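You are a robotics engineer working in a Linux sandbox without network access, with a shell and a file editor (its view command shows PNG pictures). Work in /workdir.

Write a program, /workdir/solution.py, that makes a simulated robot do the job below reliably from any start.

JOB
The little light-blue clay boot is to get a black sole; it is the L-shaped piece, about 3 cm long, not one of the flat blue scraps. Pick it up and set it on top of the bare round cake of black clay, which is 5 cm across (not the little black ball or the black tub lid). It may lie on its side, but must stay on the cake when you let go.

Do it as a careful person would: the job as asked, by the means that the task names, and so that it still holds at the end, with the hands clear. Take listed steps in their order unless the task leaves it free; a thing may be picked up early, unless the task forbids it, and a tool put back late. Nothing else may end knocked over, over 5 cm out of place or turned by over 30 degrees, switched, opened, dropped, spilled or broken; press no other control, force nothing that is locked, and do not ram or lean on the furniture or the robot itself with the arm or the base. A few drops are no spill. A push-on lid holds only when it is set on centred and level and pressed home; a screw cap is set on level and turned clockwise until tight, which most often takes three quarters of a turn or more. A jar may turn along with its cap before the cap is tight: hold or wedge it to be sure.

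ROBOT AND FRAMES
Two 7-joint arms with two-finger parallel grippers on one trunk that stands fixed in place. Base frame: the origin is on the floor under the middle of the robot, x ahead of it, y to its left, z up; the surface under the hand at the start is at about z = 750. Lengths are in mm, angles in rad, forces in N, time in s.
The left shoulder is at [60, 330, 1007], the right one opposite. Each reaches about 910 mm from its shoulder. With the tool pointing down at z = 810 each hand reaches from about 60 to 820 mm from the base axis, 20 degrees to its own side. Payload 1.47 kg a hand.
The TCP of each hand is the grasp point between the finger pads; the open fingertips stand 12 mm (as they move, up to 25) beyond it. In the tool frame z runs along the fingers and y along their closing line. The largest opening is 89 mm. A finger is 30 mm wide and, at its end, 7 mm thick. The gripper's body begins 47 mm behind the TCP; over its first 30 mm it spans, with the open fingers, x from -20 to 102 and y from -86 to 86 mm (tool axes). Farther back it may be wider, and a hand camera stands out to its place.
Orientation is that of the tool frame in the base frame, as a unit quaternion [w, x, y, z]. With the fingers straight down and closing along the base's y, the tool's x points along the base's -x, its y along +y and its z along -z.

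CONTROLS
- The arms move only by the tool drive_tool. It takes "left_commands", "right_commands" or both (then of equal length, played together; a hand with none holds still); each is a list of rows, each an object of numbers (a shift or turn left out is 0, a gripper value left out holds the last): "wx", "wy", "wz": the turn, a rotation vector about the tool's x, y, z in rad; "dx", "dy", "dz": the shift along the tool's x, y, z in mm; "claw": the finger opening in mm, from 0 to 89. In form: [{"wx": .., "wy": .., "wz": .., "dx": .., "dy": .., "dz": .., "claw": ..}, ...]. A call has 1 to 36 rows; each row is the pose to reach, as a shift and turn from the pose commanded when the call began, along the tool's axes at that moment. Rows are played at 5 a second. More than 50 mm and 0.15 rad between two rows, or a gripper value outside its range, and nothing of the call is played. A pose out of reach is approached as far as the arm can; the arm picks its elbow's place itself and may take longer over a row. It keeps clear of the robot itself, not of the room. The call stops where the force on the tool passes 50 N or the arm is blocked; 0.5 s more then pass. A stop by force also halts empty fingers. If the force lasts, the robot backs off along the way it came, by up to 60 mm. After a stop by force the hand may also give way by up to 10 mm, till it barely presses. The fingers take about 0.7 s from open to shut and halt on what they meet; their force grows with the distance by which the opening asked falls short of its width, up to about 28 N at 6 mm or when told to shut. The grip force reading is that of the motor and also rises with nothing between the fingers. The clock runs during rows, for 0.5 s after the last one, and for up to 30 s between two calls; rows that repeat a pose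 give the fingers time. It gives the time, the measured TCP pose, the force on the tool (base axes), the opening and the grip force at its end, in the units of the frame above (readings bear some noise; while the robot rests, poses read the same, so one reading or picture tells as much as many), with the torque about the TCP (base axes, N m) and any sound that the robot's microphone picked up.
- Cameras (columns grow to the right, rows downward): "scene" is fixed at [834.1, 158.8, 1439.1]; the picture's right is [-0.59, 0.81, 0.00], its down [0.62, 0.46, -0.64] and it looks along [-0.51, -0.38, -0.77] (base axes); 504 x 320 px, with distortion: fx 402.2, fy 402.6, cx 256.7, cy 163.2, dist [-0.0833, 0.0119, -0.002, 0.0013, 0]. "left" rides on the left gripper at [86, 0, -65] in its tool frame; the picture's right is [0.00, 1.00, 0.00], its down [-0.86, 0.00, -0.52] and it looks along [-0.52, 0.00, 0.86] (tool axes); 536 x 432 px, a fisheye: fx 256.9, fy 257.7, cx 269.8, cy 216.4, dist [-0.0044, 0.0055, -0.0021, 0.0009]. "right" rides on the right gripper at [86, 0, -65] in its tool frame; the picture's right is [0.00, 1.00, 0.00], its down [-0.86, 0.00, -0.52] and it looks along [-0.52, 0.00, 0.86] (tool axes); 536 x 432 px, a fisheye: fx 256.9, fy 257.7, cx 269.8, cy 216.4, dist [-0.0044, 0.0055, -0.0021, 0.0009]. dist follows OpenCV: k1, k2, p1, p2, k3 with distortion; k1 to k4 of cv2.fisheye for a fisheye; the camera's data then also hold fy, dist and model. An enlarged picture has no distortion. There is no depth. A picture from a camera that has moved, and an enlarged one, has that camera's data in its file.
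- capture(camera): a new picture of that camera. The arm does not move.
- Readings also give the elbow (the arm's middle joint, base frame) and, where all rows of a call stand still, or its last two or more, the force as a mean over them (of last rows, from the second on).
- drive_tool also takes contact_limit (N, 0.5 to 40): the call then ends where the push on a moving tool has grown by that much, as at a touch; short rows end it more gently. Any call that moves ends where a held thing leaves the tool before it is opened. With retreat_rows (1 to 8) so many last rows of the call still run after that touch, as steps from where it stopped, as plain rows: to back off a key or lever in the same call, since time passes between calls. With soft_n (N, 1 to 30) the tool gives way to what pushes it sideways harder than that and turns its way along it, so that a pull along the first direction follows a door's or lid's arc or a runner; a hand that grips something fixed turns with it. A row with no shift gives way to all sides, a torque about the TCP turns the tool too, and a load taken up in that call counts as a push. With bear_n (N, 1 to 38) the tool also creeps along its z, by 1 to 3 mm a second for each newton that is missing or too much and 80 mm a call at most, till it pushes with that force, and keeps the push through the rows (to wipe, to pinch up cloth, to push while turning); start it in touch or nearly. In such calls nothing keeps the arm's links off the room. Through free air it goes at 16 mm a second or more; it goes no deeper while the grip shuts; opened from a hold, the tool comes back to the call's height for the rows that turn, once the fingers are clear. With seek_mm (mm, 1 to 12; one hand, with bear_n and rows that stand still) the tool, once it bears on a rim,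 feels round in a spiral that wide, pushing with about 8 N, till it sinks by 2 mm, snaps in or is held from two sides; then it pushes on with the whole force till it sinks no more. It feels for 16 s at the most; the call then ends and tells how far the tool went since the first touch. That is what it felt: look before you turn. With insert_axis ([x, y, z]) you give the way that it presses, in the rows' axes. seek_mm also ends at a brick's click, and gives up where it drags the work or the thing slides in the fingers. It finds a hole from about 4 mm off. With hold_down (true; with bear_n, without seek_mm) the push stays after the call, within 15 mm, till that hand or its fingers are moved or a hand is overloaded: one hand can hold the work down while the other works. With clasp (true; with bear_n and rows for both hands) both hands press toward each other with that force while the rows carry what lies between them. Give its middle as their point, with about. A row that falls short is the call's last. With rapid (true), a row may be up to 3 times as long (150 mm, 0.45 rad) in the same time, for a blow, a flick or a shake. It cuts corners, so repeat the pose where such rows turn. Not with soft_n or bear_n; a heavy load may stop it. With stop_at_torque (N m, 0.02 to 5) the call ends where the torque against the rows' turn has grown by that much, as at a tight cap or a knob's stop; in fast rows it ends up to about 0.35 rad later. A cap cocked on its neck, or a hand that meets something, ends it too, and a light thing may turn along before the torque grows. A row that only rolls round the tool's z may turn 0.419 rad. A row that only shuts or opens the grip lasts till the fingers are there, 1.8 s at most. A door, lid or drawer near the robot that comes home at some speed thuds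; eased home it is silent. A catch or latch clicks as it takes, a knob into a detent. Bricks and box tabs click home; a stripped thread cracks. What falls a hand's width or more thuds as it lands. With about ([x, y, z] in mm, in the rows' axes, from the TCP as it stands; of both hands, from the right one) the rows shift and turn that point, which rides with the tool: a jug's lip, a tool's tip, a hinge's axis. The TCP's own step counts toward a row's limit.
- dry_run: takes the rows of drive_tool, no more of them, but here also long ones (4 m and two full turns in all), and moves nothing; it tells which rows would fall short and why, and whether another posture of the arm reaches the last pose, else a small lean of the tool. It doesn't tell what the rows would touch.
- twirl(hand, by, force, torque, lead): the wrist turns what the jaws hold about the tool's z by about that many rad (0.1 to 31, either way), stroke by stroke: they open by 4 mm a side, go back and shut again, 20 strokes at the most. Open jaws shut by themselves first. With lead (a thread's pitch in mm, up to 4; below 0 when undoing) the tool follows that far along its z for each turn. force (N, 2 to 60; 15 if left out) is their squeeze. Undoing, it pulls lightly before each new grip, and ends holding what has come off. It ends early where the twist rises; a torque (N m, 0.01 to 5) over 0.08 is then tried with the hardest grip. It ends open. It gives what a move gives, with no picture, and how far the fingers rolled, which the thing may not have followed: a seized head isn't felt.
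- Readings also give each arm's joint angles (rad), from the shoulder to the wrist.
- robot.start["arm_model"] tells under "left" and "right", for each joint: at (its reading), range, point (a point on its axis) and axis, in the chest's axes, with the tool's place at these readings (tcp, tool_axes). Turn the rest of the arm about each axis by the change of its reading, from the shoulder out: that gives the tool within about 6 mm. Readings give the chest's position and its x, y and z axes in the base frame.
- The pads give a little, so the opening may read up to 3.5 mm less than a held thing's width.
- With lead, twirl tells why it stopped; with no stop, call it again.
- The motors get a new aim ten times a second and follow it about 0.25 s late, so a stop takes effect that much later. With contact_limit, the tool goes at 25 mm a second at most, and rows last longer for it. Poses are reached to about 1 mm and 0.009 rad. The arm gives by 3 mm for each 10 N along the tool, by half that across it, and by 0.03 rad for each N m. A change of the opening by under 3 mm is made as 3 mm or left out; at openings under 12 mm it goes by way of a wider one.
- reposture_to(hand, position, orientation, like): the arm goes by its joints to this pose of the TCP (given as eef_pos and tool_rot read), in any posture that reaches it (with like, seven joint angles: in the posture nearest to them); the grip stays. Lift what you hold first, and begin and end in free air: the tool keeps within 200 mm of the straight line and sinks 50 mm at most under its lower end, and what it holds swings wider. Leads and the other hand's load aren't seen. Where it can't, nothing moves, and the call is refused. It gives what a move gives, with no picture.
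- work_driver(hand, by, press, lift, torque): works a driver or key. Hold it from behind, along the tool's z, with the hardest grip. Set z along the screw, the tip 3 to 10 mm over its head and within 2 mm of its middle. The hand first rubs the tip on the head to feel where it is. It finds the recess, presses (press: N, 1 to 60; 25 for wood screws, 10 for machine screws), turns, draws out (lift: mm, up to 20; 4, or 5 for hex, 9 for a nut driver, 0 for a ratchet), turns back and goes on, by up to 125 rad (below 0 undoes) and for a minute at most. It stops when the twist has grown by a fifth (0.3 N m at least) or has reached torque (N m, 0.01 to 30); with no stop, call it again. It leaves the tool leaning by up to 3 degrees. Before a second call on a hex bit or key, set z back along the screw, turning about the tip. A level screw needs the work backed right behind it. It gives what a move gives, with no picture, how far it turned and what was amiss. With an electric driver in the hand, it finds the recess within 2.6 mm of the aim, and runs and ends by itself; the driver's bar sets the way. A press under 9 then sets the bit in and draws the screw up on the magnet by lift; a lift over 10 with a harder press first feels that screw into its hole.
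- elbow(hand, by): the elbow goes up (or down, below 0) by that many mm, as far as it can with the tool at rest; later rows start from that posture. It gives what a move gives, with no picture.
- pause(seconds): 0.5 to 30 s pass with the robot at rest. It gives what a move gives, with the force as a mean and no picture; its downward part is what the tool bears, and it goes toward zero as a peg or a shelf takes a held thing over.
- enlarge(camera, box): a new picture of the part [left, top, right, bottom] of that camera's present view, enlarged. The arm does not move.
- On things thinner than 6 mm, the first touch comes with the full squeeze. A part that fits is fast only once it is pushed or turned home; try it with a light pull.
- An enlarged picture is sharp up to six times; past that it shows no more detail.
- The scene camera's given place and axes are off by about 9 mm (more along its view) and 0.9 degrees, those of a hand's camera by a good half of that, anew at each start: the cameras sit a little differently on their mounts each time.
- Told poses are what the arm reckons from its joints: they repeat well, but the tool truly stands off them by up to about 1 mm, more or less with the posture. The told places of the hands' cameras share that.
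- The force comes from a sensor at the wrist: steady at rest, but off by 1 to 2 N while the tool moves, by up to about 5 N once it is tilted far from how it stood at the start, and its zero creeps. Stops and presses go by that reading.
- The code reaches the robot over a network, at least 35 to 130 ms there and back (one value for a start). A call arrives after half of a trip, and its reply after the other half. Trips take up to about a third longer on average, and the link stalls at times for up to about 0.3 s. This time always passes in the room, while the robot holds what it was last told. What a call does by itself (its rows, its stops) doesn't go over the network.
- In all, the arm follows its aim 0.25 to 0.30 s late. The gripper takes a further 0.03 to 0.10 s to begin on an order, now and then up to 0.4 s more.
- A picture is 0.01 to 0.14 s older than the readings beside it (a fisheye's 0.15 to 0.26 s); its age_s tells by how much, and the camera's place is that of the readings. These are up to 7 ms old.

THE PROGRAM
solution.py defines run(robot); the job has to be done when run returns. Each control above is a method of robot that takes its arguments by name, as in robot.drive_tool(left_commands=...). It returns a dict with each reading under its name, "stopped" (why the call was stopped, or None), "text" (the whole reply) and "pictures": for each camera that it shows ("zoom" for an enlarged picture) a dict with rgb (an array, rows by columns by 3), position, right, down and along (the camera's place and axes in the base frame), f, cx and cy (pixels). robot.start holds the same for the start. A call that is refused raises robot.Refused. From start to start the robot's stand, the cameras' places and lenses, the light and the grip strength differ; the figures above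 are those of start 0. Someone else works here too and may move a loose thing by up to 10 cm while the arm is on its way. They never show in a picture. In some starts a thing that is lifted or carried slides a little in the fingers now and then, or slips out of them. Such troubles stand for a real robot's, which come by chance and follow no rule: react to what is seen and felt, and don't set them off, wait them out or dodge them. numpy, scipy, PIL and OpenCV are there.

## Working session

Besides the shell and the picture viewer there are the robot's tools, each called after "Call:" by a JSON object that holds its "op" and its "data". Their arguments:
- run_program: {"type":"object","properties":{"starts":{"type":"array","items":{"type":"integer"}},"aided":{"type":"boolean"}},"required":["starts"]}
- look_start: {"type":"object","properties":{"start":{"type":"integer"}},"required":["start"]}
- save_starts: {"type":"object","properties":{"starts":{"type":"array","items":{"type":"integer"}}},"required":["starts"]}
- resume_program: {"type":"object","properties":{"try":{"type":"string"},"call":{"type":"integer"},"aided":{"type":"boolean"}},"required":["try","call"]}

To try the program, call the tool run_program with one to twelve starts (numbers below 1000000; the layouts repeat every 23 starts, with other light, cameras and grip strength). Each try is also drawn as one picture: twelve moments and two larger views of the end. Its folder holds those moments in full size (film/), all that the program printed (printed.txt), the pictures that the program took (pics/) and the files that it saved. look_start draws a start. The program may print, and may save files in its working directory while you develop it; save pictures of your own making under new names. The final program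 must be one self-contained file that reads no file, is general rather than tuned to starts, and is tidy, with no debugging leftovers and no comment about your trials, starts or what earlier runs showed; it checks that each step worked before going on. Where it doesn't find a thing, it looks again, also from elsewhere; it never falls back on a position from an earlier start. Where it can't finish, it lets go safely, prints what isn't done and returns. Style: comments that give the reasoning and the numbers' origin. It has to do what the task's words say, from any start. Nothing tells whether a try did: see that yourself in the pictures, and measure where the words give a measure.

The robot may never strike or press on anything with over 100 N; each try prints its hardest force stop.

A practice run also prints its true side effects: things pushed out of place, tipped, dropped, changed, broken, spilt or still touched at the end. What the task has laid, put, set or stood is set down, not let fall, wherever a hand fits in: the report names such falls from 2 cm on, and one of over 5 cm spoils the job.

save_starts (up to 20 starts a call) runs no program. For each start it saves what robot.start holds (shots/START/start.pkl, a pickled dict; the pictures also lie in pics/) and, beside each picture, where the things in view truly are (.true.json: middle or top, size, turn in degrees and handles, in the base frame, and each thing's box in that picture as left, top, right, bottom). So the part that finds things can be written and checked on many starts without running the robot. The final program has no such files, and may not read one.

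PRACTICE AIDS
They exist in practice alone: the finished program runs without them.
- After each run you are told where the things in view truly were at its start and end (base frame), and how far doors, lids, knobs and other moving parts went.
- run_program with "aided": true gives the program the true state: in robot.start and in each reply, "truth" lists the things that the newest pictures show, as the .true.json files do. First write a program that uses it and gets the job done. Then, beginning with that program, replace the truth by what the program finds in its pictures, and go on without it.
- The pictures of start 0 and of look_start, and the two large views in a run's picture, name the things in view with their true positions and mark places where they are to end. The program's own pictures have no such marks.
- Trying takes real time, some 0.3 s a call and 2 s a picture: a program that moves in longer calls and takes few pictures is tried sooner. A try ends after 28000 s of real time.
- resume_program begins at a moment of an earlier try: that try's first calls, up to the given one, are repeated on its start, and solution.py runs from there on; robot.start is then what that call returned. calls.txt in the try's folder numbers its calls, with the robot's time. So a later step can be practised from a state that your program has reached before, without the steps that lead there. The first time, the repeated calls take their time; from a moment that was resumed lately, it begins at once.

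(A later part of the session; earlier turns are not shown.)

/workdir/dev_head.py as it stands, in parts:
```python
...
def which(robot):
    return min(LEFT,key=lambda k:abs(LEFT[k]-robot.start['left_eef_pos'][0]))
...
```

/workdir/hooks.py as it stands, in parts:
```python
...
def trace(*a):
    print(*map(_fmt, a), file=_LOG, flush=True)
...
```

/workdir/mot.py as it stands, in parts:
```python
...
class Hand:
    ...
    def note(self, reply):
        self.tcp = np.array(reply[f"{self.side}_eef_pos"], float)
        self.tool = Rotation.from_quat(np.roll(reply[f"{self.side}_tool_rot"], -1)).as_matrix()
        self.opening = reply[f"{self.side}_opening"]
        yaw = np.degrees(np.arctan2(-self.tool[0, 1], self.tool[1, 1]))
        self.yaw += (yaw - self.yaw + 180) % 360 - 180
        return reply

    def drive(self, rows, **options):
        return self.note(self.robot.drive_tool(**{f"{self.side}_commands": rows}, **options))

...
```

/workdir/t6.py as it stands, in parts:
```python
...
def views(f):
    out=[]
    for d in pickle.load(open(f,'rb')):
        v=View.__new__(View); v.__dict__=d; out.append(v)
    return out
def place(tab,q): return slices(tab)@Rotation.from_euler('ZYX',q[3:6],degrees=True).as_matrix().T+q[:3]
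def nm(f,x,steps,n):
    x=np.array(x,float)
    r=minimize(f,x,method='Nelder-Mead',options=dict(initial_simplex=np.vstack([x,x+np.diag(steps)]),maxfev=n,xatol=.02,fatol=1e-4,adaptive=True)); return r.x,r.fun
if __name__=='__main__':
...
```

```bash
cd /workdir && cat hooks.py build.sh lg.py zm.py ed.py; echo ----; cat solution.py | head -80; ls runs | tail -30
```

```text
# ---- dev only ----
import pickle, sys
_LOG = open('log.txt', 'w')
_T = {}
def _fmt(a):
    if isinstance(a, Thing):
        t = _T.get('smooth clay boot' if a.kind is BOOT else 'black clay lump')
        return f"{a.kind.name} {a.pose.round(1).tolist()} m={a.match:.3f} bot={a.bottom:.1f}" + (f" err={(a.centre - t).round(1).tolist()}" if t is not None else "")
    if isinstance(a, np.ndarray): return str(a.round(1).tolist())
    if isinstance(a, (float, np.floating)): return f"{a:.2f}"
    return str(a).replace('np.float64', '').replace('np.float32', '')
def trace(*a):
    print(*map(_fmt, a), file=_LOG, flush=True)
_run = run
class _Spy:
    def __init__(s, r): s.r = r; s.start = r.start; s.Refused = r.Refused; s.see(r.start)
    def see(s, rep):
        for t in rep.get('truth', []):
            if t['name'] in ('smooth clay boot', 'black clay lump'):
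                c = np.array(t['centre'])
                if t['name'] not in _T or np.abs(c - _T[t['name']]).max() > 0.5: trace('   TRUTH', t['name'], c, t['top_z'])
                _T[t['name']] = c
    def __getattr__(s, n):
        def f(**k):
            rep = getattr(s.r, n)(**k); s.see(rep)
            if rep.get('stopped'): trace('   stop', rep['stopped'][:60], rep['clock'])
            return rep
        return f
def run(robot):
    exec(_DEV, globals(), dict(robot=robot))
    _run(_Spy(robot))
#!/bin/bash
# usage: build.sh [devfile]
cat main.py hooks.py > solution.py
python3 - "$1" <<'P'
import sys
code=open(sys.argv[1]).read() if sys.argv[1] else ''
open('solution.py','a').write('_DEV = '+repr(code)+'\n')
P
import sys,glob,re
for d in sorted(glob.glob(f'runs/{sys.argv[1]}_start*'),key=lambda d:int(d.split('start')[1])):
    L=open(d+'/log.txt').read().splitlines()
    pat=sys.argv[2] if len(sys.argv)>2 else 'PARAM|length|lift|carried|set '
    print(d.split('start')[1],' | '.join(re.sub(r'\((\d[\d.]*)\)',r'\1',l).strip() for l in L if re.search(pat,l)))
import glob,cv2,sys
from mont import mont
fs=sorted(glob.glob(f'runs/{sys.argv[1]}/pics/*_zoom.png'))
a,b=(int(sys.argv[2]),int(sys.argv[3])) if len(sys.argv)>3 else (0,99)
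n=int(sys.argv[4]) if len(sys.argv)>4 else 220
ims=[cv2.putText(cv2.resize(cv2.imread(f),(n,n),interpolation=cv2.INTER_AREA),f.split('/')[-1][:3],(3,14),0,.5,(0,255,255),1) for f in fs[a:b]]
cv2.imwrite('v/a.png',mont(ims,1760//n))
def edit(path,pairs):
    s=open(path).read()
    for a,b in pairs:
        assert s.count(a)==1,(s.count(a),a)
        s=s.replace(a,b)
    open(path,'w').write(s)
def between(path,a,b,new):
    s=open(path).read(); i=s.index(a); j=s.index(b,i) if b else len(s)
    open(path,'w').write(s[:i]+new+s[j:])
----
"""Set the little blue clay boot on the cake of black clay, with the right hand.

Both things are found by laying simple solid models over their outlines in the hand
camera's pictures. The clay is too soft to show in the grip force, so every step is
checked by sight; heights are felt with a light touch.

Lengths are in mm and angles in degrees.
"""
from dataclasses import dataclass
from typing import Callable

import cv2
import numpy as np
from scipy.ndimage import map_coordinates
from scipy.optimize import minimize
from scipy.spatial.transform import Rotation

UP = np.array([0.0, 0.0, 1.0])
BENCH = 750.0
LOOK_HEIGHT = BENCH + 200
HIGH_REACH = 550.0
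STATIONS = [(-170, 76), (-40, 76), (-300, 76), (-170, 140)]
STEREO_BASE = 90.0
OPEN = 40.0
SQUEEZE = 2.3
LIFT = 12.0
TRIES = 6
GRIP_TURN = 0.0
GRIP_AT = -4.0


class Setback(Exception):
    """A step did not work; the message says which."""


def tip_reach(opening):
    return float(np.interp(opening, [12, 24, 34, 44, 70, 89], [25.9, 25.8, 24.4, 23.8, 20.4, 12]))


def fingers_down(yaw):
    return Rotation.from_euler("z", yaw, degrees=True).as_matrix() @ np.diag([-1.0, 1.0, -1.0])


class View:
    def __init__(self, picture, hand, hidden=()):
        self.rgb = picture["rgb"]
        self.origin = np.array(picture["position"]) + hand.tool @ hand.mount_error
        self.axes = np.array([picture[k] for k in ("right", "down", "along")], float)
        self.focal = np.array([picture["f"], picture.get("fy", picture["f"])])
        self.centre = np.array([picture["cx"], picture["cy"]])
        self.fisheye = picture.get("model") == "fisheye"
        self.hidden = self.cover(hidden)
        self.clear = 1 - (self.hidden | self.cover(hand.fingers()))

    def cover(self, bodies):
        mask = np.zeros(self.rgb.shape[:2], np.uint8)
        for body in bodies:
            pixels = np.clip(self.project(body.reshape(-1, 3)), -1e4, 1e4).astype(np.int32)
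            cv2.fillConvexPoly(mask, cv2.convexHull(pixels), 1)
        return mask

    def project(self, points):
        q = (points - self.origin) @ self.axes.T
        if self.fisheye:
            r = np.maximum(np.linalg.norm(q[..., :2], axis=-1, keepdims=True), 1e-9)
            return self.centre + self.focal * q[..., :2] * np.arctan2(r, q[..., 2:]) / r
        return self.centre + self.focal * q[..., :2] / q[..., 2:]

    def ray(self, pixel):
        q = (np.asarray(pixel) - self.centre) / self.focal
        r = max(np.linalg.norm(q), 1e-9)
        angle = r if self.fisheye else np.arctan(r)
        return np.r_[q / r * np.sin(angle), np.cos(angle)] @ self.axes

    def at_height(self, pixel, z):
        ray = self.ray(pixel)
        return self.origin + ray * (z - self.origin[2]) / min(ray[2], -1e-3)

    def pixel_size(self, pixel, z):
        here = self.ray(pixel)
008_start11
008_start14
008_start15
008_start2
008_start3
008_start6
008_start8
008_start9
009_start2
009_start3
010_start2
010_start3
011_start16
011_start17
012_start18
012_start19
012_start20
012_start21
012_start22
012_start23
012_start24
012_start25
012_start26
012_start27
012_start28
012_start29
013_start22
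014_start22
015_start22
016_start22
```

```bash
cd /workdir && tail -45 solution.py; cat runs/016_start22/printed.txt | head -40; cat runs/012_start22/calls.txt | head -50
```

```text
    for _ in range(4):
        hand.go(over(cake), step=12, contact_limit=5)
        middle = boot().mean((0, 1))
        seen = patches_of(BOOT, hand.zoom(middle, BOOT.radius), middle[2])
        trace("carried", [round(p.overlap(boot()), 2) for p in seen])
        if not any(patch.overlap(boot()) > 0.25 for patch in seen):
            raise Setback("the boot slipped out of the fingers")
        near = look_at(hand, CAKE, cake.centre, [np.vstack(hand.fingers()), boot()])
        trace("cake", near)
        if near is None or near.match < 0.75:
            raise Setback("the cake was no longer where it had been seen")
        cake = near
        if np.linalg.norm(over(cake) - hand.tcp) < 4:
            break
    hand.go(over(cake))
    touched = not hand.move(hand.tcp + UP * (cake.top - 9 - hand.tips), step=0.7, contact_limit=1)
    trace("set", touched, hand.tips, cake.top)
    hand.go(hand.tcp + 2 * UP, step=1)


def withdraw(hand):
    hand.grip(OPEN)
    hand.move(hand.tcp + 30 * UP, step=6)
    hand.move([min(hand.tcp[0], HIGH_REACH), hand.tcp[1], hand.tcp[2] + 25])


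def run(robot):
    hand = get_ready(robot)
    for attempt in range(TRIES):
        boot = locate(hand, BOOT)
        cake = locate(hand, CAKE, [boot.rings])
        if rests_on(boot, cake):
            print("Done: the boot lies on the cake.")
            return
        try:
            place(hand, pick(hand, boot), cake)
        except Setback as setback:
            print(f"Trying again: {setback}.")
        withdraw(hand)

def trace(*a): pass
def run(robot):
    r=robot.drive_tool(right_commands=[{'claw':22.81}]*4)
    t=[t for t in r['truth'] if 'boot' in t['name']][0]; c=np.array(t['corners'])
    print(r['clock'],r['right_opening'],r['right_gripper_force'],t['centre'],round(float(np.ptp(c[:,:2]@[-.96,.27])),1))
35.3 23.2 0.0 [662.0, -191.0, 784.0] 18.8
1 2.8 s drive_tool
2 5.3 s reposture_to
3 7.1 s drive_tool
4 8.3 s drive_tool
5 8.4 s enlarge
6 9.7 s drive_tool
7 9.8 s capture
8 10.1 s enlarge
9 12.0 s drive_tool
10 12.1 s enlarge
11 13.6 s drive_tool
12 13.6 s capture
13 13.8 s enlarge
14 15.4 s drive_tool
15 15.5 s enlarge
16 16.7 s drive_tool
17 18.7 s drive_tool
18 24.3 s drive_tool
19 24.4 s enlarge
20 25.6 s drive_tool
21 31.0 s drive_tool
22 32.2 s drive_tool
23 32.3 s enlarge
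24 33.5 s drive_tool
25 35.3 s drive_tool
26 37.3 s drive_tool
27 37.4 s enlarge
28 39.0 s drive_tool
29 41.2 s drive_tool
30 43.0 s drive_tool
31 44.6 s drive_tool
32 44.7 s capture
33 45.1 s enlarge
34 45.2 s enlarge
35 45.4 s enlarge
36 47.1 s drive_tool
37 47.1 s enlarge
38 48.5 s drive_tool
39 48.5 s capture
40 48.7 s enlarge
41 50.5 s drive_tool
42 50.6 s enlarge
43 52.0 s drive_tool
44 53.8 s drive_tool
45 59.3 s drive_tool
46 59.3 s enlarge
47 61.0 s drive_tool
48 66.7 s drive_tool
49 67.9 s drive_tool
50 68.0 s enlarge
```

```bash
cd /workdir && cat > solution.py <<'E'
import numpy as np
def run(robot):
    r=robot.drive_tool(right_commands=[{'claw':c} for c in (36.4,33,29.6,26.2,22.81,22.81,22.81,22.81)])
    t=[t for t in r['truth'] if 'boot' in t['name']][0]; c=np.array(t['corners'])
    print(r['clock'],r['right_opening'],r['right_gripper_force'],t['centre'],round(float(np.ptp(c[:,:2]@[-.96,.27])),1))
E
```

```text
(no output)
```

Call:
{"op": "resume_program", "data": {"try": "runs/012_start22", "call": 24, "aided": true}}

```text
start 22: the program ran to its end; ended at 41 s after 1 calls; force stops 0; side effects: boot is still touched; picture: runs/017_start22/film.png
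truly, at the start (base frame, mm): smooth clay boot middle [663.0, -189.0, 783.0]; black clay lump middle [530.0, -160.0, 764.0]; blue clay ball middle [515.0, 35.0, 769.0]; white work tile middle [545.0, 60.0, 753.0], turned -88.0 degrees; pink clay ball middle [580.0, 95.0, 768.0]; black clay ball middle [588.0, 25.0, 765.0]; lamp head middle [702.0, -390.0, 1115.0], turned to 15.0 degrees (shut 0.0, open 30.0); clear clay roller middle [545.0, 163.0, 762.0], turned -89.0 degrees; blue clay tub lid middle [695.0, 35.0, 792.0], turned -98.0 degrees; clear rolling paddle middle [515.0, 245.0, 767.0], turned -94.0 degrees; blue clay tub middle [695.0, 35.0, 772.0], turned -98.0 degrees; white clay tub lid middle [700.0, 140.0, 792.0], turned -90.0 degrees; tablet next key middle [607.0, -568.0, 852.0], slid to -0.0 (shut 0.0, open 1.0); tablet back key middle [595.0, -556.0, 827.0], slid to -0.0 (shut 0.0, open 1.0); white clay tub middle [700.0, 140.0, 772.0], turned -90.0 degrees; green modelling tool middle [533.0, -328.0, 756.0], turned 37.0 degrees
truly, at the end (base frame, mm): smooth clay boot middle [664.0, -190.0, 783.0]; black clay lump middle [530.0, -160.0, 764.0]; clay trimming middle [672.0, -222.0, 753.0], turned -90.0 degrees; pink bead stick middle [721.0, -157.0, 796.0], turned -108.0 degrees; oval clay offcut middle [648.0, -236.0, 755.0]; pink clay bead middle [720.0, -157.0, 837.0], turned -108.0 degrees; wooden drying board middle [718.0, -144.0, 765.0], turned -108.0 degrees; clay trimming middle [602.0, -251.0, 753.0], turned -90.0 degrees; beige bead stick middle [736.0, -111.0, 796.0], turned -108.0 degrees; clay trimming middle [652.0, -282.0, 754.0], turned -90.0 degrees; beige clay bead middle [735.0, -112.0, 837.0], turned -108.0 degrees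; clay trimming middle [586.0, -248.0, 753.0], turned -90.0 degrees; clay trimming middle [624.0, -292.0, 754.0], turned -90.0 degrees; grey craft mat middle [615.0, -299.0, 751.0], turned -90.0 degrees; clay trimming middle [568.0, -277.0, 753.0], turned -90.0 degrees; pointed clay offcut middle [535.0, -229.0, 755.0]
truly, parts that move: lamp head turns from 0 (shut) to 30 (open) degrees: 15 at the start, 15 to 15 on the way, 15 at the end; tablet next key slides from 0 (shut) to 1 (open) mm: -0 at the start, -0 to -0 on the way, -0 at the end; tablet back key slides from 0 (shut) to 1 (open) mm: -0 at the start, -0 to -0 on the way, -0 at the end
40.5 22.9 0.0 [664.0, -190.0, 783.0] 21.8
```

```bash
cd /workdir; python3 lg.py 012 'calib|touch|set |cake cake' | cut -c1-330; cat runs/012_start18/log.txt
```

```text
18 calib [-2.8, -0.1, 2.3] 0.82 | touch True 778.06 777.18 | cake cake [530.5, -209.5, 764.5, 0.0, 0.0, 0.0] m=0.973 bot=753.5 err=[0.5, 0.5, 0.5] | set True 772.79 775.52
19 calib [0.6, -2.5, 0.1] 0.83 | touch True 777.76 780.28 | cake cake [531.1, -159.9, 765.5, 0.0, 0.0, 0.0] m=0.979 bot=754.5 err=[1.1, 0.1, 1.5] | set True 773.19 776.52
20 calib [-1.1, 2.2, -0.5] 0.61 | touch True 777.48 775.21 | cake cake [530.0, -160.8, 765.3, 0.0, 0.0, 0.0] m=0.978 bot=754.3 err=[0.0, -0.8, 1.3] | set True 772.59 776.27
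21 calib [5.8, 0.4, -2.3] 0.86 | touch True 777.88 777.55 | cake cake [530.9, -159.9, 765.4, 0.0, 0.0, 0.0] m=0.977 bot=754.4 err=[0.9, 0.1, 1.4] | set True 772.89 776.39
22 calib [-4.3, -2.2, 3.2] 0.76 | touch True 777.76 778.71 | touch True 778.06 776.72 | cake cake [530.2, -160.8, 766.4, 0.0, 0.0, 0.0] m=0.970 bot=755.4 err=[0.2, -0.8, 2.4] | set True 773.34 777.41
23 calib [-4.8, 0.9, -0.6] 0.76 | touch True 777.38 776.13 | cake cake [529.9, -110.5, 763.7, 0.0, 0.0, 0.0] m=0.972 bot=752.7 err=[-0.1, -0.5, -0.3] | set True 772.59 774.73
24 calib [1.0, 1.2, -6.7] 0.80 | touch True 778.04 777.55 | cake cake [530.0, -209.8, 765.9, 0.0, 0.0, 0.0] m=0.973 bot=754.9 err=[0.0, 0.2, 1.9] | set True 772.90 776.87
25 calib [-4.2, 4.7, -2.1] 0.77 | touch True 778.34 780.03 | cake cake [530.6, -159.3, 766.2, 0.0, 0.0, 0.0] m=0.978 bot=755.2 err=[0.6, 0.7, 2.2] | set True 773.39 777.21
26 calib [1.0, 6.4, 8.1] 0.77 | touch True 777.96 777.98 | cake cake [530.2, -110.4, 765.0, 0.0, 0.0, 0.0] m=0.971 bot=754.0 err=[0.2, -0.4, 1.0] | set True 772.80 775.96
27 calib [1.0, -3.2, 2.7] 0.84 | touch True 778.19 776.20 | cake cake [530.2, -209.5, 765.5, 0.0, 0.0, 0.0] m=0.977 bot=754.5 err=[0.2, 0.5, 1.5] | set True 773.19 776.50
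28 calib [7.9, 3.9, -6.4] 0.83 | touch True 778.06 780.70 | cake cake [530.7, -160.8, 765.8, 0.0, 0.0, 0.0] m=0.968 bot=754.8 err=[0.7, -0.8, 1.8] | set True 773.19 776.82
29 calib [3.1, 9.5, -5.8] 0.82 | touch True 778.16 780.46 | cake cake [531.0, -110.3, 764.7, 0.0, 0.0, 0.0] m=0.979 bot=753.7 err=[1.0, -0.3, 0.7] | set True 773.29 775.66
PARAM 6 1.20
   TRUTH smooth clay boot [663.0, -239.0, 783.0] 789.00
   TRUTH black clay lump [530.0, -210.0, 764.0] 775.00
calib [-2.8, -0.1, 2.3] 0.82
spot boot [(0.52), (0.8), (0.42), (0.78), (0.66), (0.88), (0.37), (0.81), (0.34)] [(0.91)]
stereo boot [663.0, -232.8, 783.8, 160.0, 4.8, 91.2] m=0.939 bot=778.5 err=[-0.0, 6.2, 0.8]
spot cake [(0.86), (0.59), (0.31), (0.44), (0.17)] [(0.95)]
stereo cake [530.5, -209.5, 764.3, 0.0, 0.0, 0.0] m=0.969 bot=753.3 err=[0.5, 0.5, 0.3]
hover boot [663.5, -233.2, 783.8, 157.8, -1.0, 93.2] m=0.936 bot=777.2 err=[0.5, 5.8, 0.8]
   stop stopped in row 23 (right hand): the force on the tool change 29.70
touch True 778.06 777.18
straddle boot [663.2, -234.2, 784.6, 158.7, -4.6, 92.2] m=0.929 bot=777.7 err=[0.2, 4.8, 1.6]
length 24.25 0.19 73.74
   TRUTH smooth clay boot [663.0, -240.0, 783.0] 789.00
   TRUTH smooth clay boot [663.0, -240.0, 795.0] 801.00
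lift 23.00 [((0.67), (0.29))]
   TRUTH smooth clay boot [527.0, -211.0, 795.0] 801.00
carried [(0.68)]
cake cake [530.5, -209.5, 764.5, 0.0, 0.0, 0.0] m=0.973 bot=753.5 err=[0.5, 0.5, 0.5]
   TRUTH smooth clay boot [527.0, -211.0, 780.0] 786.00
   TRUTH black clay lump [530.0, -210.0, 763.0] 775.00
   stop stopped in row 29 (right hand): the force on the tool change 51.10
set True 772.79 775.52
   TRUTH smooth clay boot [527.0, -211.0, 782.0] 788.00
   TRUTH black clay lump [530.0, -210.0, 764.0] 775.00
   TRUTH smooth clay boot [527.0, -211.0, 780.0] 786.00
spot boot [(0.81), (0.42), (0.39), (0.74), (0.65)] [(0.78), (0.91)]
stereo boot [527.1, -204.6, 781.3, 160.2, 1.4, 94.8] m=0.922 bot=774.8 err=[0.1, 6.4, 1.3]
spot cake [(0.77), (0.14), (0.29), (0.19), (0.16), (0.15), (0.6), (0.53), (0.46), (0.52), (0.35)] [(0.91)]
stereo cake [531.1, -209.8, 761.2, 0.0, 0.0, 0.0] m=0.836 bot=750.2 err=[1.1, 0.2, -2.8]
spot cake [(0.53), (0.17), (0.34), (0.46), (0.37)] []
spot cake [(0.81), (0.69), (0.21)] [(0.9)]
stereo cake [531.6, -206.6, 758.1, 0.0, 0.0, 0.0] m=0.865 bot=747.1 err=[1.6, 3.4, -5.9]
```

```bash
cd /workdir && cp main.py main_v1.py && cat > main.py <<'E'
"""Set the little blue clay boot on the cake of black clay, with the right hand.

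Both things are found by laying simple solid models over their outlines in the hand
camera's pictures. The clay is too soft to show in the grip force, so every step is
checked by sight, and heights are felt with a light touch.

Lengths are in mm and angles in degrees. The fingers always point straight down; "yaw" is
the hand's turn about the upright: at 0 its camera is on the robot's side, at 90 on the right.
"""
from dataclasses import dataclass
from typing import Callable

import cv2
import numpy as np
from scipy.ndimage import map_coordinates
from scipy.optimize import minimize
from scipy.spatial.transform import Rotation

UP = np.array([0.0, 0.0, 1.0])
BENCH = 750.0              # height of the work surface, as given
LOOK_HEIGHT = BENCH + 200  # from here one fisheye picture takes in the whole craft mat
HIGH_REACH = 550.0         # a desk lamp hangs from x = 680 on: the raised wrist stays short of it
STEREO_BASE = 90.0         # shift between two views: 20 degrees of parallax, 2 to 4 mm in height
# Places to look from (y, yaw): over the mat's middle, to either side of it, and turned.
STATIONS = [(-170, 76), (-40, 76), (-300, 76), (-170, 140)]
OPEN = 40.0                # leaves 7 mm to each side of the boot's 25 mm foot
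SQUEEZE = 1.8              # the clay holds from about 1 mm on; the jaws stop within 0.6 mm
LIFT = 12.0                # carried this low over things, a boot that slips falls under 4 cm
TRIES = 6


class Setback(Exception):
    """A step did not work; the message says which."""


def tip_reach(opening):
    """How far the fingertips stand beyond the TCP: they swing out on an arc as they close."""
    return float(np.interp(opening, [12, 24, 34, 44, 70, 89], [25.9, 25.8, 24.4, 23.8, 20.4, 12]))


def fingers_down(yaw):
    """The tool's axes, as columns in the base frame."""
    return Rotation.from_euler("z", yaw, degrees=True).as_matrix() @ np.diag([-1.0, 1.0, -1.0])


# ---------------------------------------------------------------------------- pictures

class View:
    """A picture of the hand camera with its geometry.

    `hidden` lists bodies (sets of points) that may stand in front of what is looked for.
    """

    def __init__(self, picture, hand, hidden=()):
        self.rgb = picture["rgb"]
        self.origin = np.array(picture["position"]) + hand.tool @ hand.mount_error
        self.axes = np.array([picture[k] for k in ("right", "down", "along")], float)
        self.focal = np.array([picture["f"], picture.get("fy", picture["f"])])
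        self.centre = np.array([picture["cx"], picture["cy"]])
        # The fisheye is taken as equidistant: its further terms come to about a pixel.
        self.fisheye = picture.get("model") == "fisheye"
        self.hidden = self.cover(hidden)
        self.clear = 1 - (self.hidden | self.cover(hand.fingers()))

    def cover(self, bodies):
        mask = np.zeros(self.rgb.shape[:2], np.uint8)
        for body in bodies:
            pixels = np.clip(self.project(body.reshape(-1, 3)), -1e4, 1e4).astype(np.int32)
            cv2.fillConvexPoly(mask, cv2.convexHull(pixels), 1)
        return mask

    def project(self, points):
        q = (points - self.origin) @ self.axes.T
        if self.fisheye:
            r = np.maximum(np.linalg.norm(q[..., :2], axis=-1, keepdims=True), 1e-9)
            return self.centre + self.focal * q[..., :2] * np.arctan2(r, q[..., 2:]) / r
        return self.centre + self.focal * q[..., :2] / np.maximum(q[..., 2:], 1.0)

    def ray(self, pixel):
        q = (np.asarray(pixel) - self.centre) / self.focal
        r = max(np.linalg.norm(q), 1e-9)
        angle = r if self.fisheye else np.arctan(r)
        return np.r_[q / r * np.sin(angle), np.cos(angle)] @ self.axes

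    def at_height(self, pixel, z):
        ray = self.ray(pixel)
        return self.origin + ray * (z - self.origin[2]) / min(ray[2], -1e-3)

    def pixel_size(self, pixel, z):
        """The width in mm that a pixel takes in on a thing at height z."""
        here = self.ray(pixel)
        right, down = (self.ray(pixel + step) - here for step in np.eye(2))
        distance = np.linalg.norm(self.at_height(pixel, z) - self.origin)
        return distance * np.sqrt(np.linalg.norm(np.cross(right, down)))

    def sample(self, image, points):
        pixels = self.project(points)
        return map_coordinates(image, [pixels[..., 1], pixels[..., 0]], order=1, mode="nearest")


class Patch:
    """An area of one colour in a view, kept at about 4000 pixels so that fitting is quick."""

    BORDER = 50  # pixels of room around it for a model that does not fit yet

    def __init__(self, view, mask):
        self.view, self.mask = view, mask.astype(np.float32)
        self.centre = np.argwhere(mask).mean(0)[::-1]
        self.scale = min(2.0, np.sqrt(4000 / mask.sum()))
        small, hidden = (
            np.pad(cv2.resize(image, None, fx=self.scale, fy=self.scale, interpolation=cv2.INTER_AREA), self.BORDER)
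            for image in (self.mask, view.hidden.astype(np.float32)))
        left, top, width, height = cv2.boundingRect((small > 0).astype(np.uint8))
        window = np.s_[top - self.BORDER:top + height + self.BORDER, left - self.BORDER:left + width + self.BORDER]
        self.small, self.hidden = small[window].copy(), hidden[window].copy()
        self.corner = np.array([left, top]) - 2 * self.BORDER
        self.area = self.small.sum()

    def overlap(self, rings):
        """Shared area over joint area with a model's outline; its hidden parts do not count."""
        pixels = (self.view.project(rings) + 0.5) * self.scale - 0.5 - self.corner
        pixels = np.clip(pixels * 16, -1e5, 1e5).astype(np.int32)  # drawn to 1/16 pixel
        drawn = np.zeros(self.small.shape, np.uint8)
        for k in range(len(rings) - 1):
            cv2.fillConvexPoly(drawn, cv2.convexHull(pixels[k:k + 2].reshape(-1, 2)), 1, shift=4)
        count = cv2.countNonZero(drawn)
        common, excused = (cv2.mean(image, drawn)[0] * count for image in (self.small, self.hidden))
        return common / (count - excused + self.area - common)


def blueness(rgb):
    """Blue over red, as a logarithm: light and colour cast then only add a constant."""
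    return np.log((rgb[..., 2] + 8) / (rgb[..., 0] + 8))


def smooth_darkness(rgb):
    """High where it is dark and even, so that dark things which touch part at their edges."""
    light = np.log(rgb.mean(2) + 8)
    return -light - 3 * cv2.morphologyEx(light, cv2.MORPH_GRADIENT, np.ones((3, 3), np.uint8))


# ---------------------------------------------------------------------------- the two things

def stack(*slices):
    """A solid as a pile of ellipses, each given as (z, middle x, half length, half width)."""
    angle = np.linspace(0, 2 * np.pi, 20, endpoint=False)
    return np.array([np.c_[x + a * np.cos(angle), b * np.sin(angle), np.full(len(angle), z)]
                     for z, x, a, b in slices])


@dataclass
class Kind:
    name: str
    rings: np.ndarray  # its shape in its own axes, measured in enlarged pictures
    attitudes: list    # (yaw, pitch, roll) in which it may rest
    colour: Callable   # turns a picture into values that are high on it
    contrast: float    # least step in these values at its outline
    narrowest: float   # lines thinner than this are not part of it
    areas: tuple       # bounds of its outline's area in mm^2, wide enough for any side and height
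    radius: float      # of an enlarged picture that shows it with some surroundings
    sure: float        # an overlap in two views that nothing else on the bench comes near


# The boot's x runs toward the toe and its z up the leg. It lies on either side or stands.
BOOT = Kind(
    "boot",
    stack((-11.5, -0.6, 11.0, 4.6), (-9.0, 0.3, 12.5, 5.4), (-7.0, 0.2, 11.8, 5.2), (-3.5, -5.2, 6.2, 4.5),
          (-1.0, -6.5, 4.7, 4.6), (4.0, -7.8, 4.9, 4.8), (11.3, -8.9, 5.8, 5.8)),
    [(yaw, 0, roll) for yaw in range(0, 360, 15) for roll in (90, -90, 0)],
    blueness, contrast=0.07, narrowest=1, areas=(130, 750), radius=35, sure=0.85)
# 50 mm across and 22 high, flat over its middle 24 mm. The ball is half as wide, the lid far wider.
CAKE = Kind(
    "cake",
    stack((-11, 0, 19, 19), (-7, 0, 24, 24), (0, 0, 25, 25), (6, 0, 22, 22), (11, 0, 12, 12)),
    [(0, 0, 0)],
    smooth_darkness, contrast=0.16, narrowest=6, areas=(600, 3000), radius=52, sure=0.8)


class Thing:
    """A model at a pose (x, y, z, yaw, pitch, roll), and how well it matches the patches."""

    def __init__(self, kind, pose, patches=()):
        self.kind, self.pose, self.patches = kind, np.array(pose, float), patches
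        self.centre = self.pose[:3]
        self.axes = Rotation.from_euler("ZYX", self.pose[3:], degrees=True).as_matrix()
        self.rings = self.point(kind.rings)
        self.bottom, self.top = self.rings[..., 2].min(), self.rings[..., 2].max()
        self.match = np.mean([patch.overlap(self.rings) for patch in patches]) if patches else 0.0

    def point(self, own):
        return self.centre + np.asarray(own) @ self.axes.T


def ranked(things, least):
    """Those that match better than `least`, the best first."""
    return sorted((thing for thing in things if thing.match > least), key=lambda thing: -thing.match)


def patches_of(kind, view, z):
    """Areas of the kind's colour and rough size.

    No fixed threshold suits every light, so all are tried, and an area counts where it
    hardly grows from one threshold to the next: there it has a real edge.
    """
    values = kind.colour(cv2.GaussianBlur(view.rgb.astype(np.float32), (0, 0), 0.7 if view.fisheye else 1.5))
    width = int(kind.narrowest / view.pixel_size(np.array(values.shape[::-1]) / 2, z)) | 1
    values = cv2.morphologyEx(values, cv2.MORPH_OPEN, cv2.getStructuringElement(cv2.MORPH_ELLIPSE, (width, width)))
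    shown = values[view.clear > 0]
    if not shown.size:
        return []
    levels = np.arange(shown.max(), np.percentile(shown, 20) - kind.contrast, -kind.contrast / 2)
    layers = [cv2.connectedComponentsWithStats((values > level) * view.clear)[1:] for level in levels]
    found = []
    for (inner, boxes, _), (middle, sizes, centres), (outer, outer_sizes, _) in zip(layers, layers[1:], layers[2:]):
        for i in np.flatnonzero(boxes[1:, 4] >= 40) + 1:  # fewer pixels show no shape
            left, top, width, _, count = boxes[i]
            seed = top, left + np.argmax(inner[top, left:left + width] == i)
            growth, j = outer_sizes[outer[seed], 4] / count, middle[seed]
            if growth < 1.5 and sizes[j, 4] < shown.size / 2:
                if kind.areas[0] < sizes[j, 4] * view.pixel_size(centres[j], z) ** 2 < kind.areas[1]:
                    found.append((growth, middle == j))
    masks = []  # of areas that are much the same, the steadiest is kept
    for _, mask in sorted(found, key=lambda entry: entry[0]):
        if all((mask & other).sum() < 0.7 * (mask | other).sum() for other in masks):
            masks.append(mask)
    return [Patch(view, mask) for mask in masks]


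def crossing(patches):
    """The point nearest to the lines of sight through the patches' middles."""
    across = [np.eye(3) - np.outer(ray, ray) for ray in (p.view.ray(p.centre) for p in patches)]
    return np.linalg.lstsq(sum(across), sum(a @ p.view.origin for a, p in zip(across, patches)), rcond=None)[0]


def refine(thing, free):
    """Shift and turn a model, in the free parts of its pose, to its best match."""
    steps = np.diag([2.0, 2, 2, 8, 8, 8])[free]

    def moved(amounts):
        return Thing(thing.kind, thing.pose + amounts @ steps, thing.patches)

    def cost(amounts):  # a resting thing is hardly tilted: 20 degrees cost 0.01 of overlap
        return -moved(amounts).match + 2e-5 * np.sum((amounts @ steps)[4:] ** 2)

    simplex = np.vstack([np.zeros(len(free)), np.eye(len(free))])
    options = {"initial_simplex": simplex, "maxfev": 70 * len(free), "xatol": 0.03, "fatol": 1e-3}
    return moved(minimize(cost, simplex[0], method="Nelder-Mead", options=options).x)


def fit(kind, patches, z=None):
    """The pose that best explains one patch at a known height z, or two from different views."""
    middle = crossing(patches) if z is None else patches[0].view.at_height(patches[0].centre, z)
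    guesses = [Thing(kind, [*(middle - Thing(kind, [0, 0, 0, *attitude]).rings.mean((0, 1))), *attitude], patches)
               for attitude in kind.attitudes]
    free = [0, 1] + [2] * (z is None) + [3, 4, 5] * (len(guesses) > 1)
    return ranked((refine(guess, free) for guess in ranked(guesses, -1)[:3]), -1)[0]


# ---------------------------------------------------------------------------- the hand

class Hand:
    """One arm with its gripper and camera, moved by positions and yaws in the base frame."""

    def __init__(self, robot, side):
        self.robot, self.side = robot, side
        self.yaw = 0.0
        self.mount_error = np.zeros(3)  # of the camera's told place, in the tool's axes
        self.note(robot.start)
        self.camera = robot.start["pictures"][side]
        self.mount = {key: self.tool.T @ self.camera[key] for key in ("right", "down", "along")}
        self.mount["position"] = self.tool.T @ (self.camera["position"] - self.tcp)

    def note(self, reply):
        self.tcp = np.array(reply[f"{self.side}_eef_pos"], float)
        self.tool = Rotation.from_quat(np.roll(reply[f"{self.side}_tool_rot"], -1)).as_matrix()
        self.opening = reply[f"{self.side}_opening"]
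        yaw = np.degrees(np.arctan2(-self.tool[0, 1], self.tool[1, 1]))
        self.yaw += (yaw - self.yaw + 180) % 360 - 180  # counted on, as the wrist joint is
        return reply

    @property
    def tips(self):
        """The height of the fingertips."""
        return self.tcp[2] - tip_reach(self.opening)

    def fingers(self):
        """A hull around each finger: 30 by 7 mm at its end, thicker above, with some margin."""
        gap, tip = self.opening / 2, tip_reach(self.opening)
        corners = np.array([[x, gap + y, tip - back]
                            for back, half, thick in ((0, 16, 8.5), (25, 18, 20), (65, 22, 50))
                            for x in (-half, half) for y in (-0.5, thick)])
        return [self.tcp + (corners * [1, side, 1]) @ self.tool.T for side in (-1, 1)]

    def drive(self, rows, **options):
        try:
            return self.note(self.robot.drive_tool(**{f"{self.side}_commands": rows}, **options))
        except self.robot.Refused as refusal:
            raise Setback(f"a move was refused ({refusal})") from refusal

    def row(self, pose):
        shift = self.tool.T @ (pose[:3] - self.tcp)
        turn = Rotation.from_matrix(self.tool.T @ fingers_down(pose[3])).as_rotvec()
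        return dict(zip(("dx", "dy", "dz", "wx", "wy", "wz"), np.r_[shift, turn].tolist()))

    def move(self, position, yaw=None, step=30.0, **options):
        """Move in a straight line, `step` mm or 7.5 degrees a row; tell whether it arrived."""
        start, goal = np.r_[self.tcp, self.yaw], np.r_[position, self.yaw if yaw is None else yaw]
        count = int(max(np.linalg.norm((goal - start)[:3]) / step, abs(goal - start)[3] / 7.5)) + 1
        path = np.linspace(start, goal, count + 1)[1:]
        # A call has at most 36 rows, two of them to settle, and must turn by under half a turn.
        per_call = 34 if abs(goal - start)[3] < 160 else 20
        for first in range(0, count, per_call):
            rows = [self.row(pose) for pose in path[first:first + per_call]]
            if self.drive(rows + rows[-1:] * 2, **options)["stopped"]:
                return False
        return np.abs(np.r_[self.tcp, self.yaw] - goal).max() < 3

    def go(self, position, yaw=None, **options):
        if not self.move(position, yaw, **options):
            raise Setback(f"the {self.side} hand did not get to {np.round(position)}")

    def feel_down(self, lowest, step, force):
        """Lower the fingertips toward a height; tell whether they met something on the way."""
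        return not self.move(self.tcp + (lowest - self.tips) * UP, step=step, contact_limit=force)

    def open(self):
        self.drive([{"claw": OPEN}] * 2)
        if abs(self.opening - OPEN) > 4:
            raise Setback("the fingers did not open as told")

    def close(self, opening):
        """Close in the smallest steps the jaws make, just over 3 mm: clay does not stop them,
        and one long stroke can press it flat before it settles at the opening asked."""
        count = max(1, int((self.opening - opening) / 3.3))
        self.drive([{"claw": claw} for claw in np.linspace(self.opening, opening, count + 1)[1:].tolist()])

    def look(self, hidden=()):
        return View(self.robot.capture(camera=self.side)["pictures"][self.side], self, hidden)

    def zoom(self, point, radius, hidden=()):
        """An enlarged picture of what lies within `radius` of a point."""
        camera = {**self.camera, **{key: self.tool @ value for key, value in self.mount.items()}}
        camera["position"] = camera["position"] + self.tcp
        wide = View(camera, self)
        centre = wide.project(point)
        limit = np.array(wide.clear.shape[::-1])
        half = np.clip(radius / wide.pixel_size(centre, point[2]), 20, 150)
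        centre = np.clip(centre, half, limit - half)  # the box has to lie inside the picture
        box = [int(v) for v in (*(centre - half), *(centre + half))]
        return View(self.robot.enlarge(camera=self.side, box=box)["pictures"]["zoom"], self, hidden)


def calibrate(hand):
    """Find where the camera really sits from the dark fingertips, whose places are known.

    Its told place is off by about 5 mm, nearly all the room that the fingers have beside
    the boot. Tells whether the fingertips stood out well enough from their background.
    """
    gap, tip = hand.opening / 2, tip_reach(hand.opening) - 2  # the outline ends 2 mm short of the rounded tip
    view = hand.zoom(hand.tcp + hand.tool @ [10, 0, tip - 3], 38)
    light = np.log(cv2.GaussianBlur(view.rgb.astype(np.float32).mean(2), (0, 0), 1.0) + 8)
    edges = []  # points on each finger's end, outer side and pad, with the way out of the finger
    for s in (-1, 1):
        edges += [[15, s * (gap + t), tip, 0, 0, 1.6] for t in np.linspace(2.5, 6.3, 8)]
        edges += [[15, s * (gap + 7), tip - t, 0, s, 0] for t in np.linspace(1, 9, 5)]
        edges += [[t, s * gap, tip - 1, 0, -s, 0] for t in np.linspace(-8, 12, 5)]
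    points, outward = (part @ hand.tool.T for part in np.hsplit(np.array(edges), 2))
    error = np.zeros(3)
    for step, count, width in ((1.0, 13, 0.8), (0.3, 5, 0.3), (0.1, 5, 0.2)):  # coarse to fine
        line = np.arange(-count, count + 1) * step
        errors = error + np.stack(np.meshgrid(line, line, 2 * line), -1).reshape(-1, 3) @ view.axes
        seen = hand.tcp + points - errors[:, None]
        contrast = view.sample(light, seen + width * outward) - view.sample(light, seen - width * outward)
        scores = np.tanh(contrast / 0.5).mean(1)  # 1 if it is far brighter outside every edge
        error = errors[scores.argmax()]
    trace("calib", hand.tool.T @ error, scores.max())
    if scores.max() < 0.4:
        return False
    hand.mount_error = hand.tool.T @ error
    return True


def get_ready(robot):
    """Park the left hand and bring the right one, calibrated, to where it can look."""
    left, hand = Hand(robot, "left"), Hand(robot, "right")
    left.go([400, 260, max(left.tcp[2], BENCH + 300)])
    y, yaw = STATIONS[0]
    # In this posture the elbow is up and the wrist can roll through all yaws from 0 to 360.
    hand.note(robot.reposture_to(
        hand="right", position=[HIGH_REACH - STEREO_BASE, y, LOOK_HEIGHT],
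        orientation=np.roll(Rotation.from_matrix(fingers_down(yaw)).as_quat(), 1).tolist(),
        like=[0.26, 0.1, 0, 1.9, 0, 1.1, 2.2]))
    hand.open()
    for y, yaw in STATIONS:
        hand.go([HIGH_REACH - STEREO_BASE, y, LOOK_HEIGHT], yaw)
        if calibrate(hand):
            return hand
    print("The fingertips do not show clearly: going by the camera's told place.")
    return hand


# ---------------------------------------------------------------------------- finding

def look_at(hand, kind, point, hidden=()):
    """The thing at about that point, from an enlarged picture: a list of one, or empty."""
    view = hand.zoom(point, kind.radius, hidden)
    return ranked((fit(kind, [patch], point[2]) for patch in patches_of(kind, view, point[2])), 0.7)[:1]


def spot(hand, kind, z, hidden=()):
    """What may be the thing in the camera's whole view, taken to be at height z; the best first."""
    rough = ranked((fit(kind, [patch], z) for patch in patches_of(kind, hand.look(hidden), z)), 0.6)
    found = []
    for guess in rough[:6]:  # at some 20 pixels across, only an enlarged picture tells them apart
        found += look_at(hand, kind, guess.centre, hidden)
        if ranked(found, kind.sure + 0.04):
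            break
    trace("spot", kind.name, [round(t.match, 2) for t in rough], [round(t.match, 2) for t in found])
    return ranked(found, 0)


def locate(hand, kind, hidden=()):
    """Find a thing from two views, going on to other stations while there is doubt.

    From one side a flat scrap can pass for the boot, and the ball for a far cake. Two views
    fix size and thickness too: the right thing then overlaps by 0.8 to 0.97, others by less.
    """
    z = BENCH + 20  # half way between lying on the mat and on the drying board or the cake
    found = []
    for y, yaw in STATIONS:
        first_x, second_x = sorted([HIGH_REACH - STEREO_BASE, HIGH_REACH], key=lambda x: abs(x - hand.tcp[0]))
        hand.go([first_x, y, LOOK_HEIGHT], yaw)
        for guess in spot(hand, kind, z, hidden)[:2]:
            hand.go([second_x, y, LOOK_HEIGHT], yaw)
            view = hand.zoom(guess.centre, kind.radius + 10, hidden)
            pairs = ([guess.patches[0], patch] for patch in patches_of(kind, view, z))
            things = [fit(kind, pair) for pair in pairs if abs(crossing(pair)[2] - z) < 45]
            trace("stereo", *ranked(things, 0)[:1])
            found = ranked(found + [thing for thing in things if -7 < thing.bottom - BENCH < 45], 0.78)
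            if ranked(found, kind.sure):
                return found[0]
    if not found:
        raise Setback(f"the {kind.name} was not found")
    return found[0]


def rests_on(boot, cake):
    """Whether the boot's middle is well inside the cake's 25 mm radius, at the height of its top."""
    aside = np.linalg.norm((boot.rings.mean((0, 1)) - cake.centre)[:2])
    return aside < 16 and abs(boot.bottom - cake.top) < 12  # beside the cake it would be 22 mm lower


# ---------------------------------------------------------------------------- picking up

@dataclass
class Grip:
    """A way to pinch the boot, in the boot's own axes."""
    axis: int      # the jaws close along this axis
    ends: tuple    # where the pads meet the boot
    middle: tuple  # the point that goes under the TCP
    hollow: float  # the part of the length between the ends that bears nothing

    def pose(self, boot):
        """The hand's point and yaw, with the bulky camera side turned away from the back of the bench."""
        way = boot.axes[:, self.axis]
        yaw = (np.degrees(np.arctan2(way[1], way[0])) - 90 + 70) % 180 - 70
        return boot.point(self.middle), yaw % 360

    def hits(self, boot, cake):
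        """Whether an open finger would come down on the cake, which would keep the dent."""
        point, yaw = self.pose(boot)
        across, along, _ = np.abs(fingers_down(yaw).T @ (cake.centre - point))
        # The fingers are 30 mm wide, and at the cake's height they reach 10 mm beyond the opening.
        return np.hypot(max(across - 15, 0), max(along - OPEN / 2 - 10, 0)) < 26


# Heel to toe is solid clay. Sole to cuff is for a boot that lies with its heel or toe against something.
GRIPS = [Grip(0, ((-12, 0, -9.5), (12.8, 0, -8.5)), (0, 0, -4), hollow=0),
         Grip(2, ((-6, 0, -11.5), (-8.9, 0, 11.3)), (0, 0, 0), hollow=5.5)]


def straddle(hand, boot, grip):
    """Bring the open fingers down on either side of the boot, to 2 mm over what it lies on.

    Returns the boot as seen from there, or None, with the hand raised, if a finger has no room.
    """
    point, yaw = grip.pose(boot)
    hover = max(boot.top + 18, BENCH + 45) + tip_reach(OPEN)  # clear of the board and the cake too
    # Turn first, and come in low from the robot's side: under the lamp, short of the bead sticks.
    hand.go(hand.tcp, yaw)
    hand.go([min(point[0], HIGH_REACH), point[1], hover + 25])
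    hand.go([*point[:2], hover], contact_limit=5)
    near = look_at(hand, BOOT, boot.centre)
    trace("hover", *near)
    if not near or np.linalg.norm(near[0].centre - boot.centre) > 8:
        raise Setback("the boot was no longer where it had been seen")
    boot = near[0]
    point, new_yaw = grip.pose(boot)
    hand.go([*point[:2], hover], yaw + (new_yaw - yaw + 90) % 180 - 90)

    # The boot is only 10 mm thick and its height is seen to 4 mm, so what it lies on is felt.
    touched = hand.feel_down(boot.bottom - 9, step=1.5, force=2)
    trace("touch", touched, hand.tips, boot.bottom)
    if hand.tips > boot.bottom + 8:
        withdraw(hand)
        return None
    support = hand.tips if touched else boot.bottom
    hand.go([*point[:2], support + 2 + tip_reach(OPEN)])  # closing, the tips swing out by 1.7 mm
    near = look_at(hand, BOOT, boot.centre + (support - boot.bottom) * UP)
    trace("straddle", *near)
    if not near or np.linalg.norm((grip.pose(near[0])[0] - hand.tcp)[:2]) > 9:
        raise Setback("the boot was not between the fingers")
    return near[0]


def edge_beyond(patch, point, way):
    """Where the outline really ends along `way`, within 6 mm of where the model has it."""
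    along = np.arange(-6, 6, 0.1)
    probes = point + np.linspace(-1.5, 1.5, 5)[:, None, None] * np.cross(way, UP) + along[:, None] * way
    inside = (patch.view.sample(patch.mask, probes) > 0.5).any(0)
    return point + way * along[inside].max(initial=-6)


def pinch(hand, boot, grip, squeeze):
    """Close on the boot to a little under its length, which is measured since clay keeps every squeeze."""
    way = hand.tool[:, 1] * np.sign(hand.tool[:, 1] @ boot.axes[:, grip.axis])
    first, last = (edge_beyond(boot.patches[0], boot.point(end), side * way) for end, side in zip(grip.ends, (-1, 1)))
    length = (last - first) @ way - grip.hollow
    point = grip.pose(boot)[0]
    point += way * ((first - point) @ way + length / 2)
    trace("length", length, (point - hand.tcp) @ way, hand.yaw)
    hand.go([*point[:2], hand.tcp[2]], step=3)
    hand.close(length - squeeze)
    trace("closed", hand.opening, length - squeeze)


def pick(hand, boot, cake, squeeze):
    """Lift the boot a little and return its model in the tool's axes."""
    grips = [grip for grip in GRIPS if abs(boot.axes[2, grip.axis]) < 0.5]  # the jaws close level
    for grip in sorted(grips, key=lambda grip: grip.hits(boot, cake)):
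        near = straddle(hand, boot, grip)
        if near:
            break
    else:
        raise Setback("there was no room for the fingers beside the boot")
    pinch(hand, near, grip, squeeze)
    hand.go(hand.tcp + LIFT * UP, step=3)
    # The pads hide its ends, so it is only asked whether the rest fits the new place better than the old.
    lifted, middle = near.rings + LIFT * UP, near.centre + LIFT * UP
    seen = patches_of(BOOT, hand.zoom(middle, BOOT.radius), middle[2])
    trace("lift", hand.opening, [(round(p.overlap(lifted), 2), round(p.overlap(near.rings), 2)) for p in seen])
    if not any(patch.overlap(lifted) > max(0.3, patch.overlap(near.rings)) for patch in seen):
        raise Setback("the boot did not come up with the fingers")
    return (lifted - hand.tcp) @ hand.tool


# ---------------------------------------------------------------------------- setting down

def in_hand(hand, held):
    """The held boot's model in the base frame."""
    return hand.tcp + held @ hand.tool.T


def holds(hand, held):
    """Whether the boot still shows between the fingers, though it may have slid a little."""
    rings = in_hand(hand, held)
    middle = rings.mean((0, 1))
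    seen = patches_of(BOOT, hand.zoom(middle, BOOT.radius), middle[2])
    trace("carried", [round(p.overlap(rings), 2) for p in seen])
    return any(patch.overlap(rings) > 0.25 for patch in seen)


def find_again(hand, held, cake):
    """See the cake from the carrying height: under the hand or, if someone has moved it, nearby."""
    for turn in (0, 60, 60):  # turning shows what lies behind the fingers
        hand.go(hand.tcp, hand.yaw + turn * np.sign(180 - hand.yaw), contact_limit=5)
        hidden = [np.vstack(hand.fingers()), in_hand(hand, held)]
        near = look_at(hand, CAKE, cake.centre, hidden)
        for seen in ranked(near, CAKE.sure) or ranked(spot(hand, CAKE, cake.centre[2], hidden), CAKE.sure):
            trace("cake", seen)
            if np.linalg.norm(seen.centre - cake.centre) < 130:  # things are moved by 100 mm at most
                return seen
    raise Setback("the cake was no longer where it had been seen")


def carry(hand, held, cake):
    """Bring the boot over the middle of the cake, as that is seen last."""
    def over(cake):
        return np.r_[(hand.tcp + cake.centre - in_hand(hand, held).mean((0, 1)))[:2], hand.tcp[2]]

    hand.go(hand.tcp + UP * max(0, cake.top + LIFT - hand.tips), step=3)
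    for _ in range(4):
        hand.go(over(cake), step=12, contact_limit=5)
        if not holds(hand, held):
            raise Setback("the boot slipped out of the fingers")
        cake = find_again(hand, held, cake)
        if np.linalg.norm(over(cake) - hand.tcp) < 4:
            return hand.go(over(cake))
    raise Setback("the hand did not get over the cake")


def set_down(hand):
    """Lower the boot until it rests on what is below.

    It lies level with the fingertips. At 3.5 mm a second a touch of 1 N is felt 2 mm deep
    in the cake, and these are taken back before the fingers open.
    """
    touched = hand.feel_down(BENCH - 5, step=0.7, force=1)
    trace("set", touched, hand.tips)
    if touched:
        hand.go(hand.tcp + 2 * UP, step=1)


def withdraw(hand):
    """Let go, rise straight off the boot, and come back low from under the lamp."""
    hand.open()
    hand.go(hand.tcp + UP * max(30, BENCH + 45 - hand.tips), step=6)
    hand.go([min(hand.tcp[0], HIGH_REACH), hand.tcp[1], hand.tcp[2] + 25], contact_limit=5)


def transfer(hand, boot, cake, squeeze):
    """One go at the job. However it ends, the boot is set down rather than dropped, and the hand is clear."""
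    try:
        held = pick(hand, boot, cake, squeeze)
        try:
            carry(hand, held, cake)
        except Setback:
            if holds(hand, held):
                set_down(hand)
            raise
        set_down(hand)
    finally:
        withdraw(hand)


def run(robot):
    try:
        hand = get_ready(robot)
    except (Setback, robot.Refused) as setback:
        print(f"Not done: the boot was not moved, as the arm could not get ready: {setback}.")
        return
    # Every round begins with a fresh look, which is also the check on the round before.
    for attempt in range(TRIES + 1):
        try:
            boot = locate(hand, BOOT)
            cake = locate(hand, CAKE, [boot.rings])
            if rests_on(boot, cake):
                print("Done: the boot lies on the cake.")
                return
            if attempt < TRIES:
                transfer(hand, boot, cake, SQUEEZE + 0.3 * attempt)  # a little firmer each time
        except Setback as setback:
            print(f"Setback: {setback}.")
    print("Not done: the boot was not seen lying on the cake.")
E
./build.sh && python3 -m pyflakes solution.py
```

```text
python3.13: No module named pyflakes
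```

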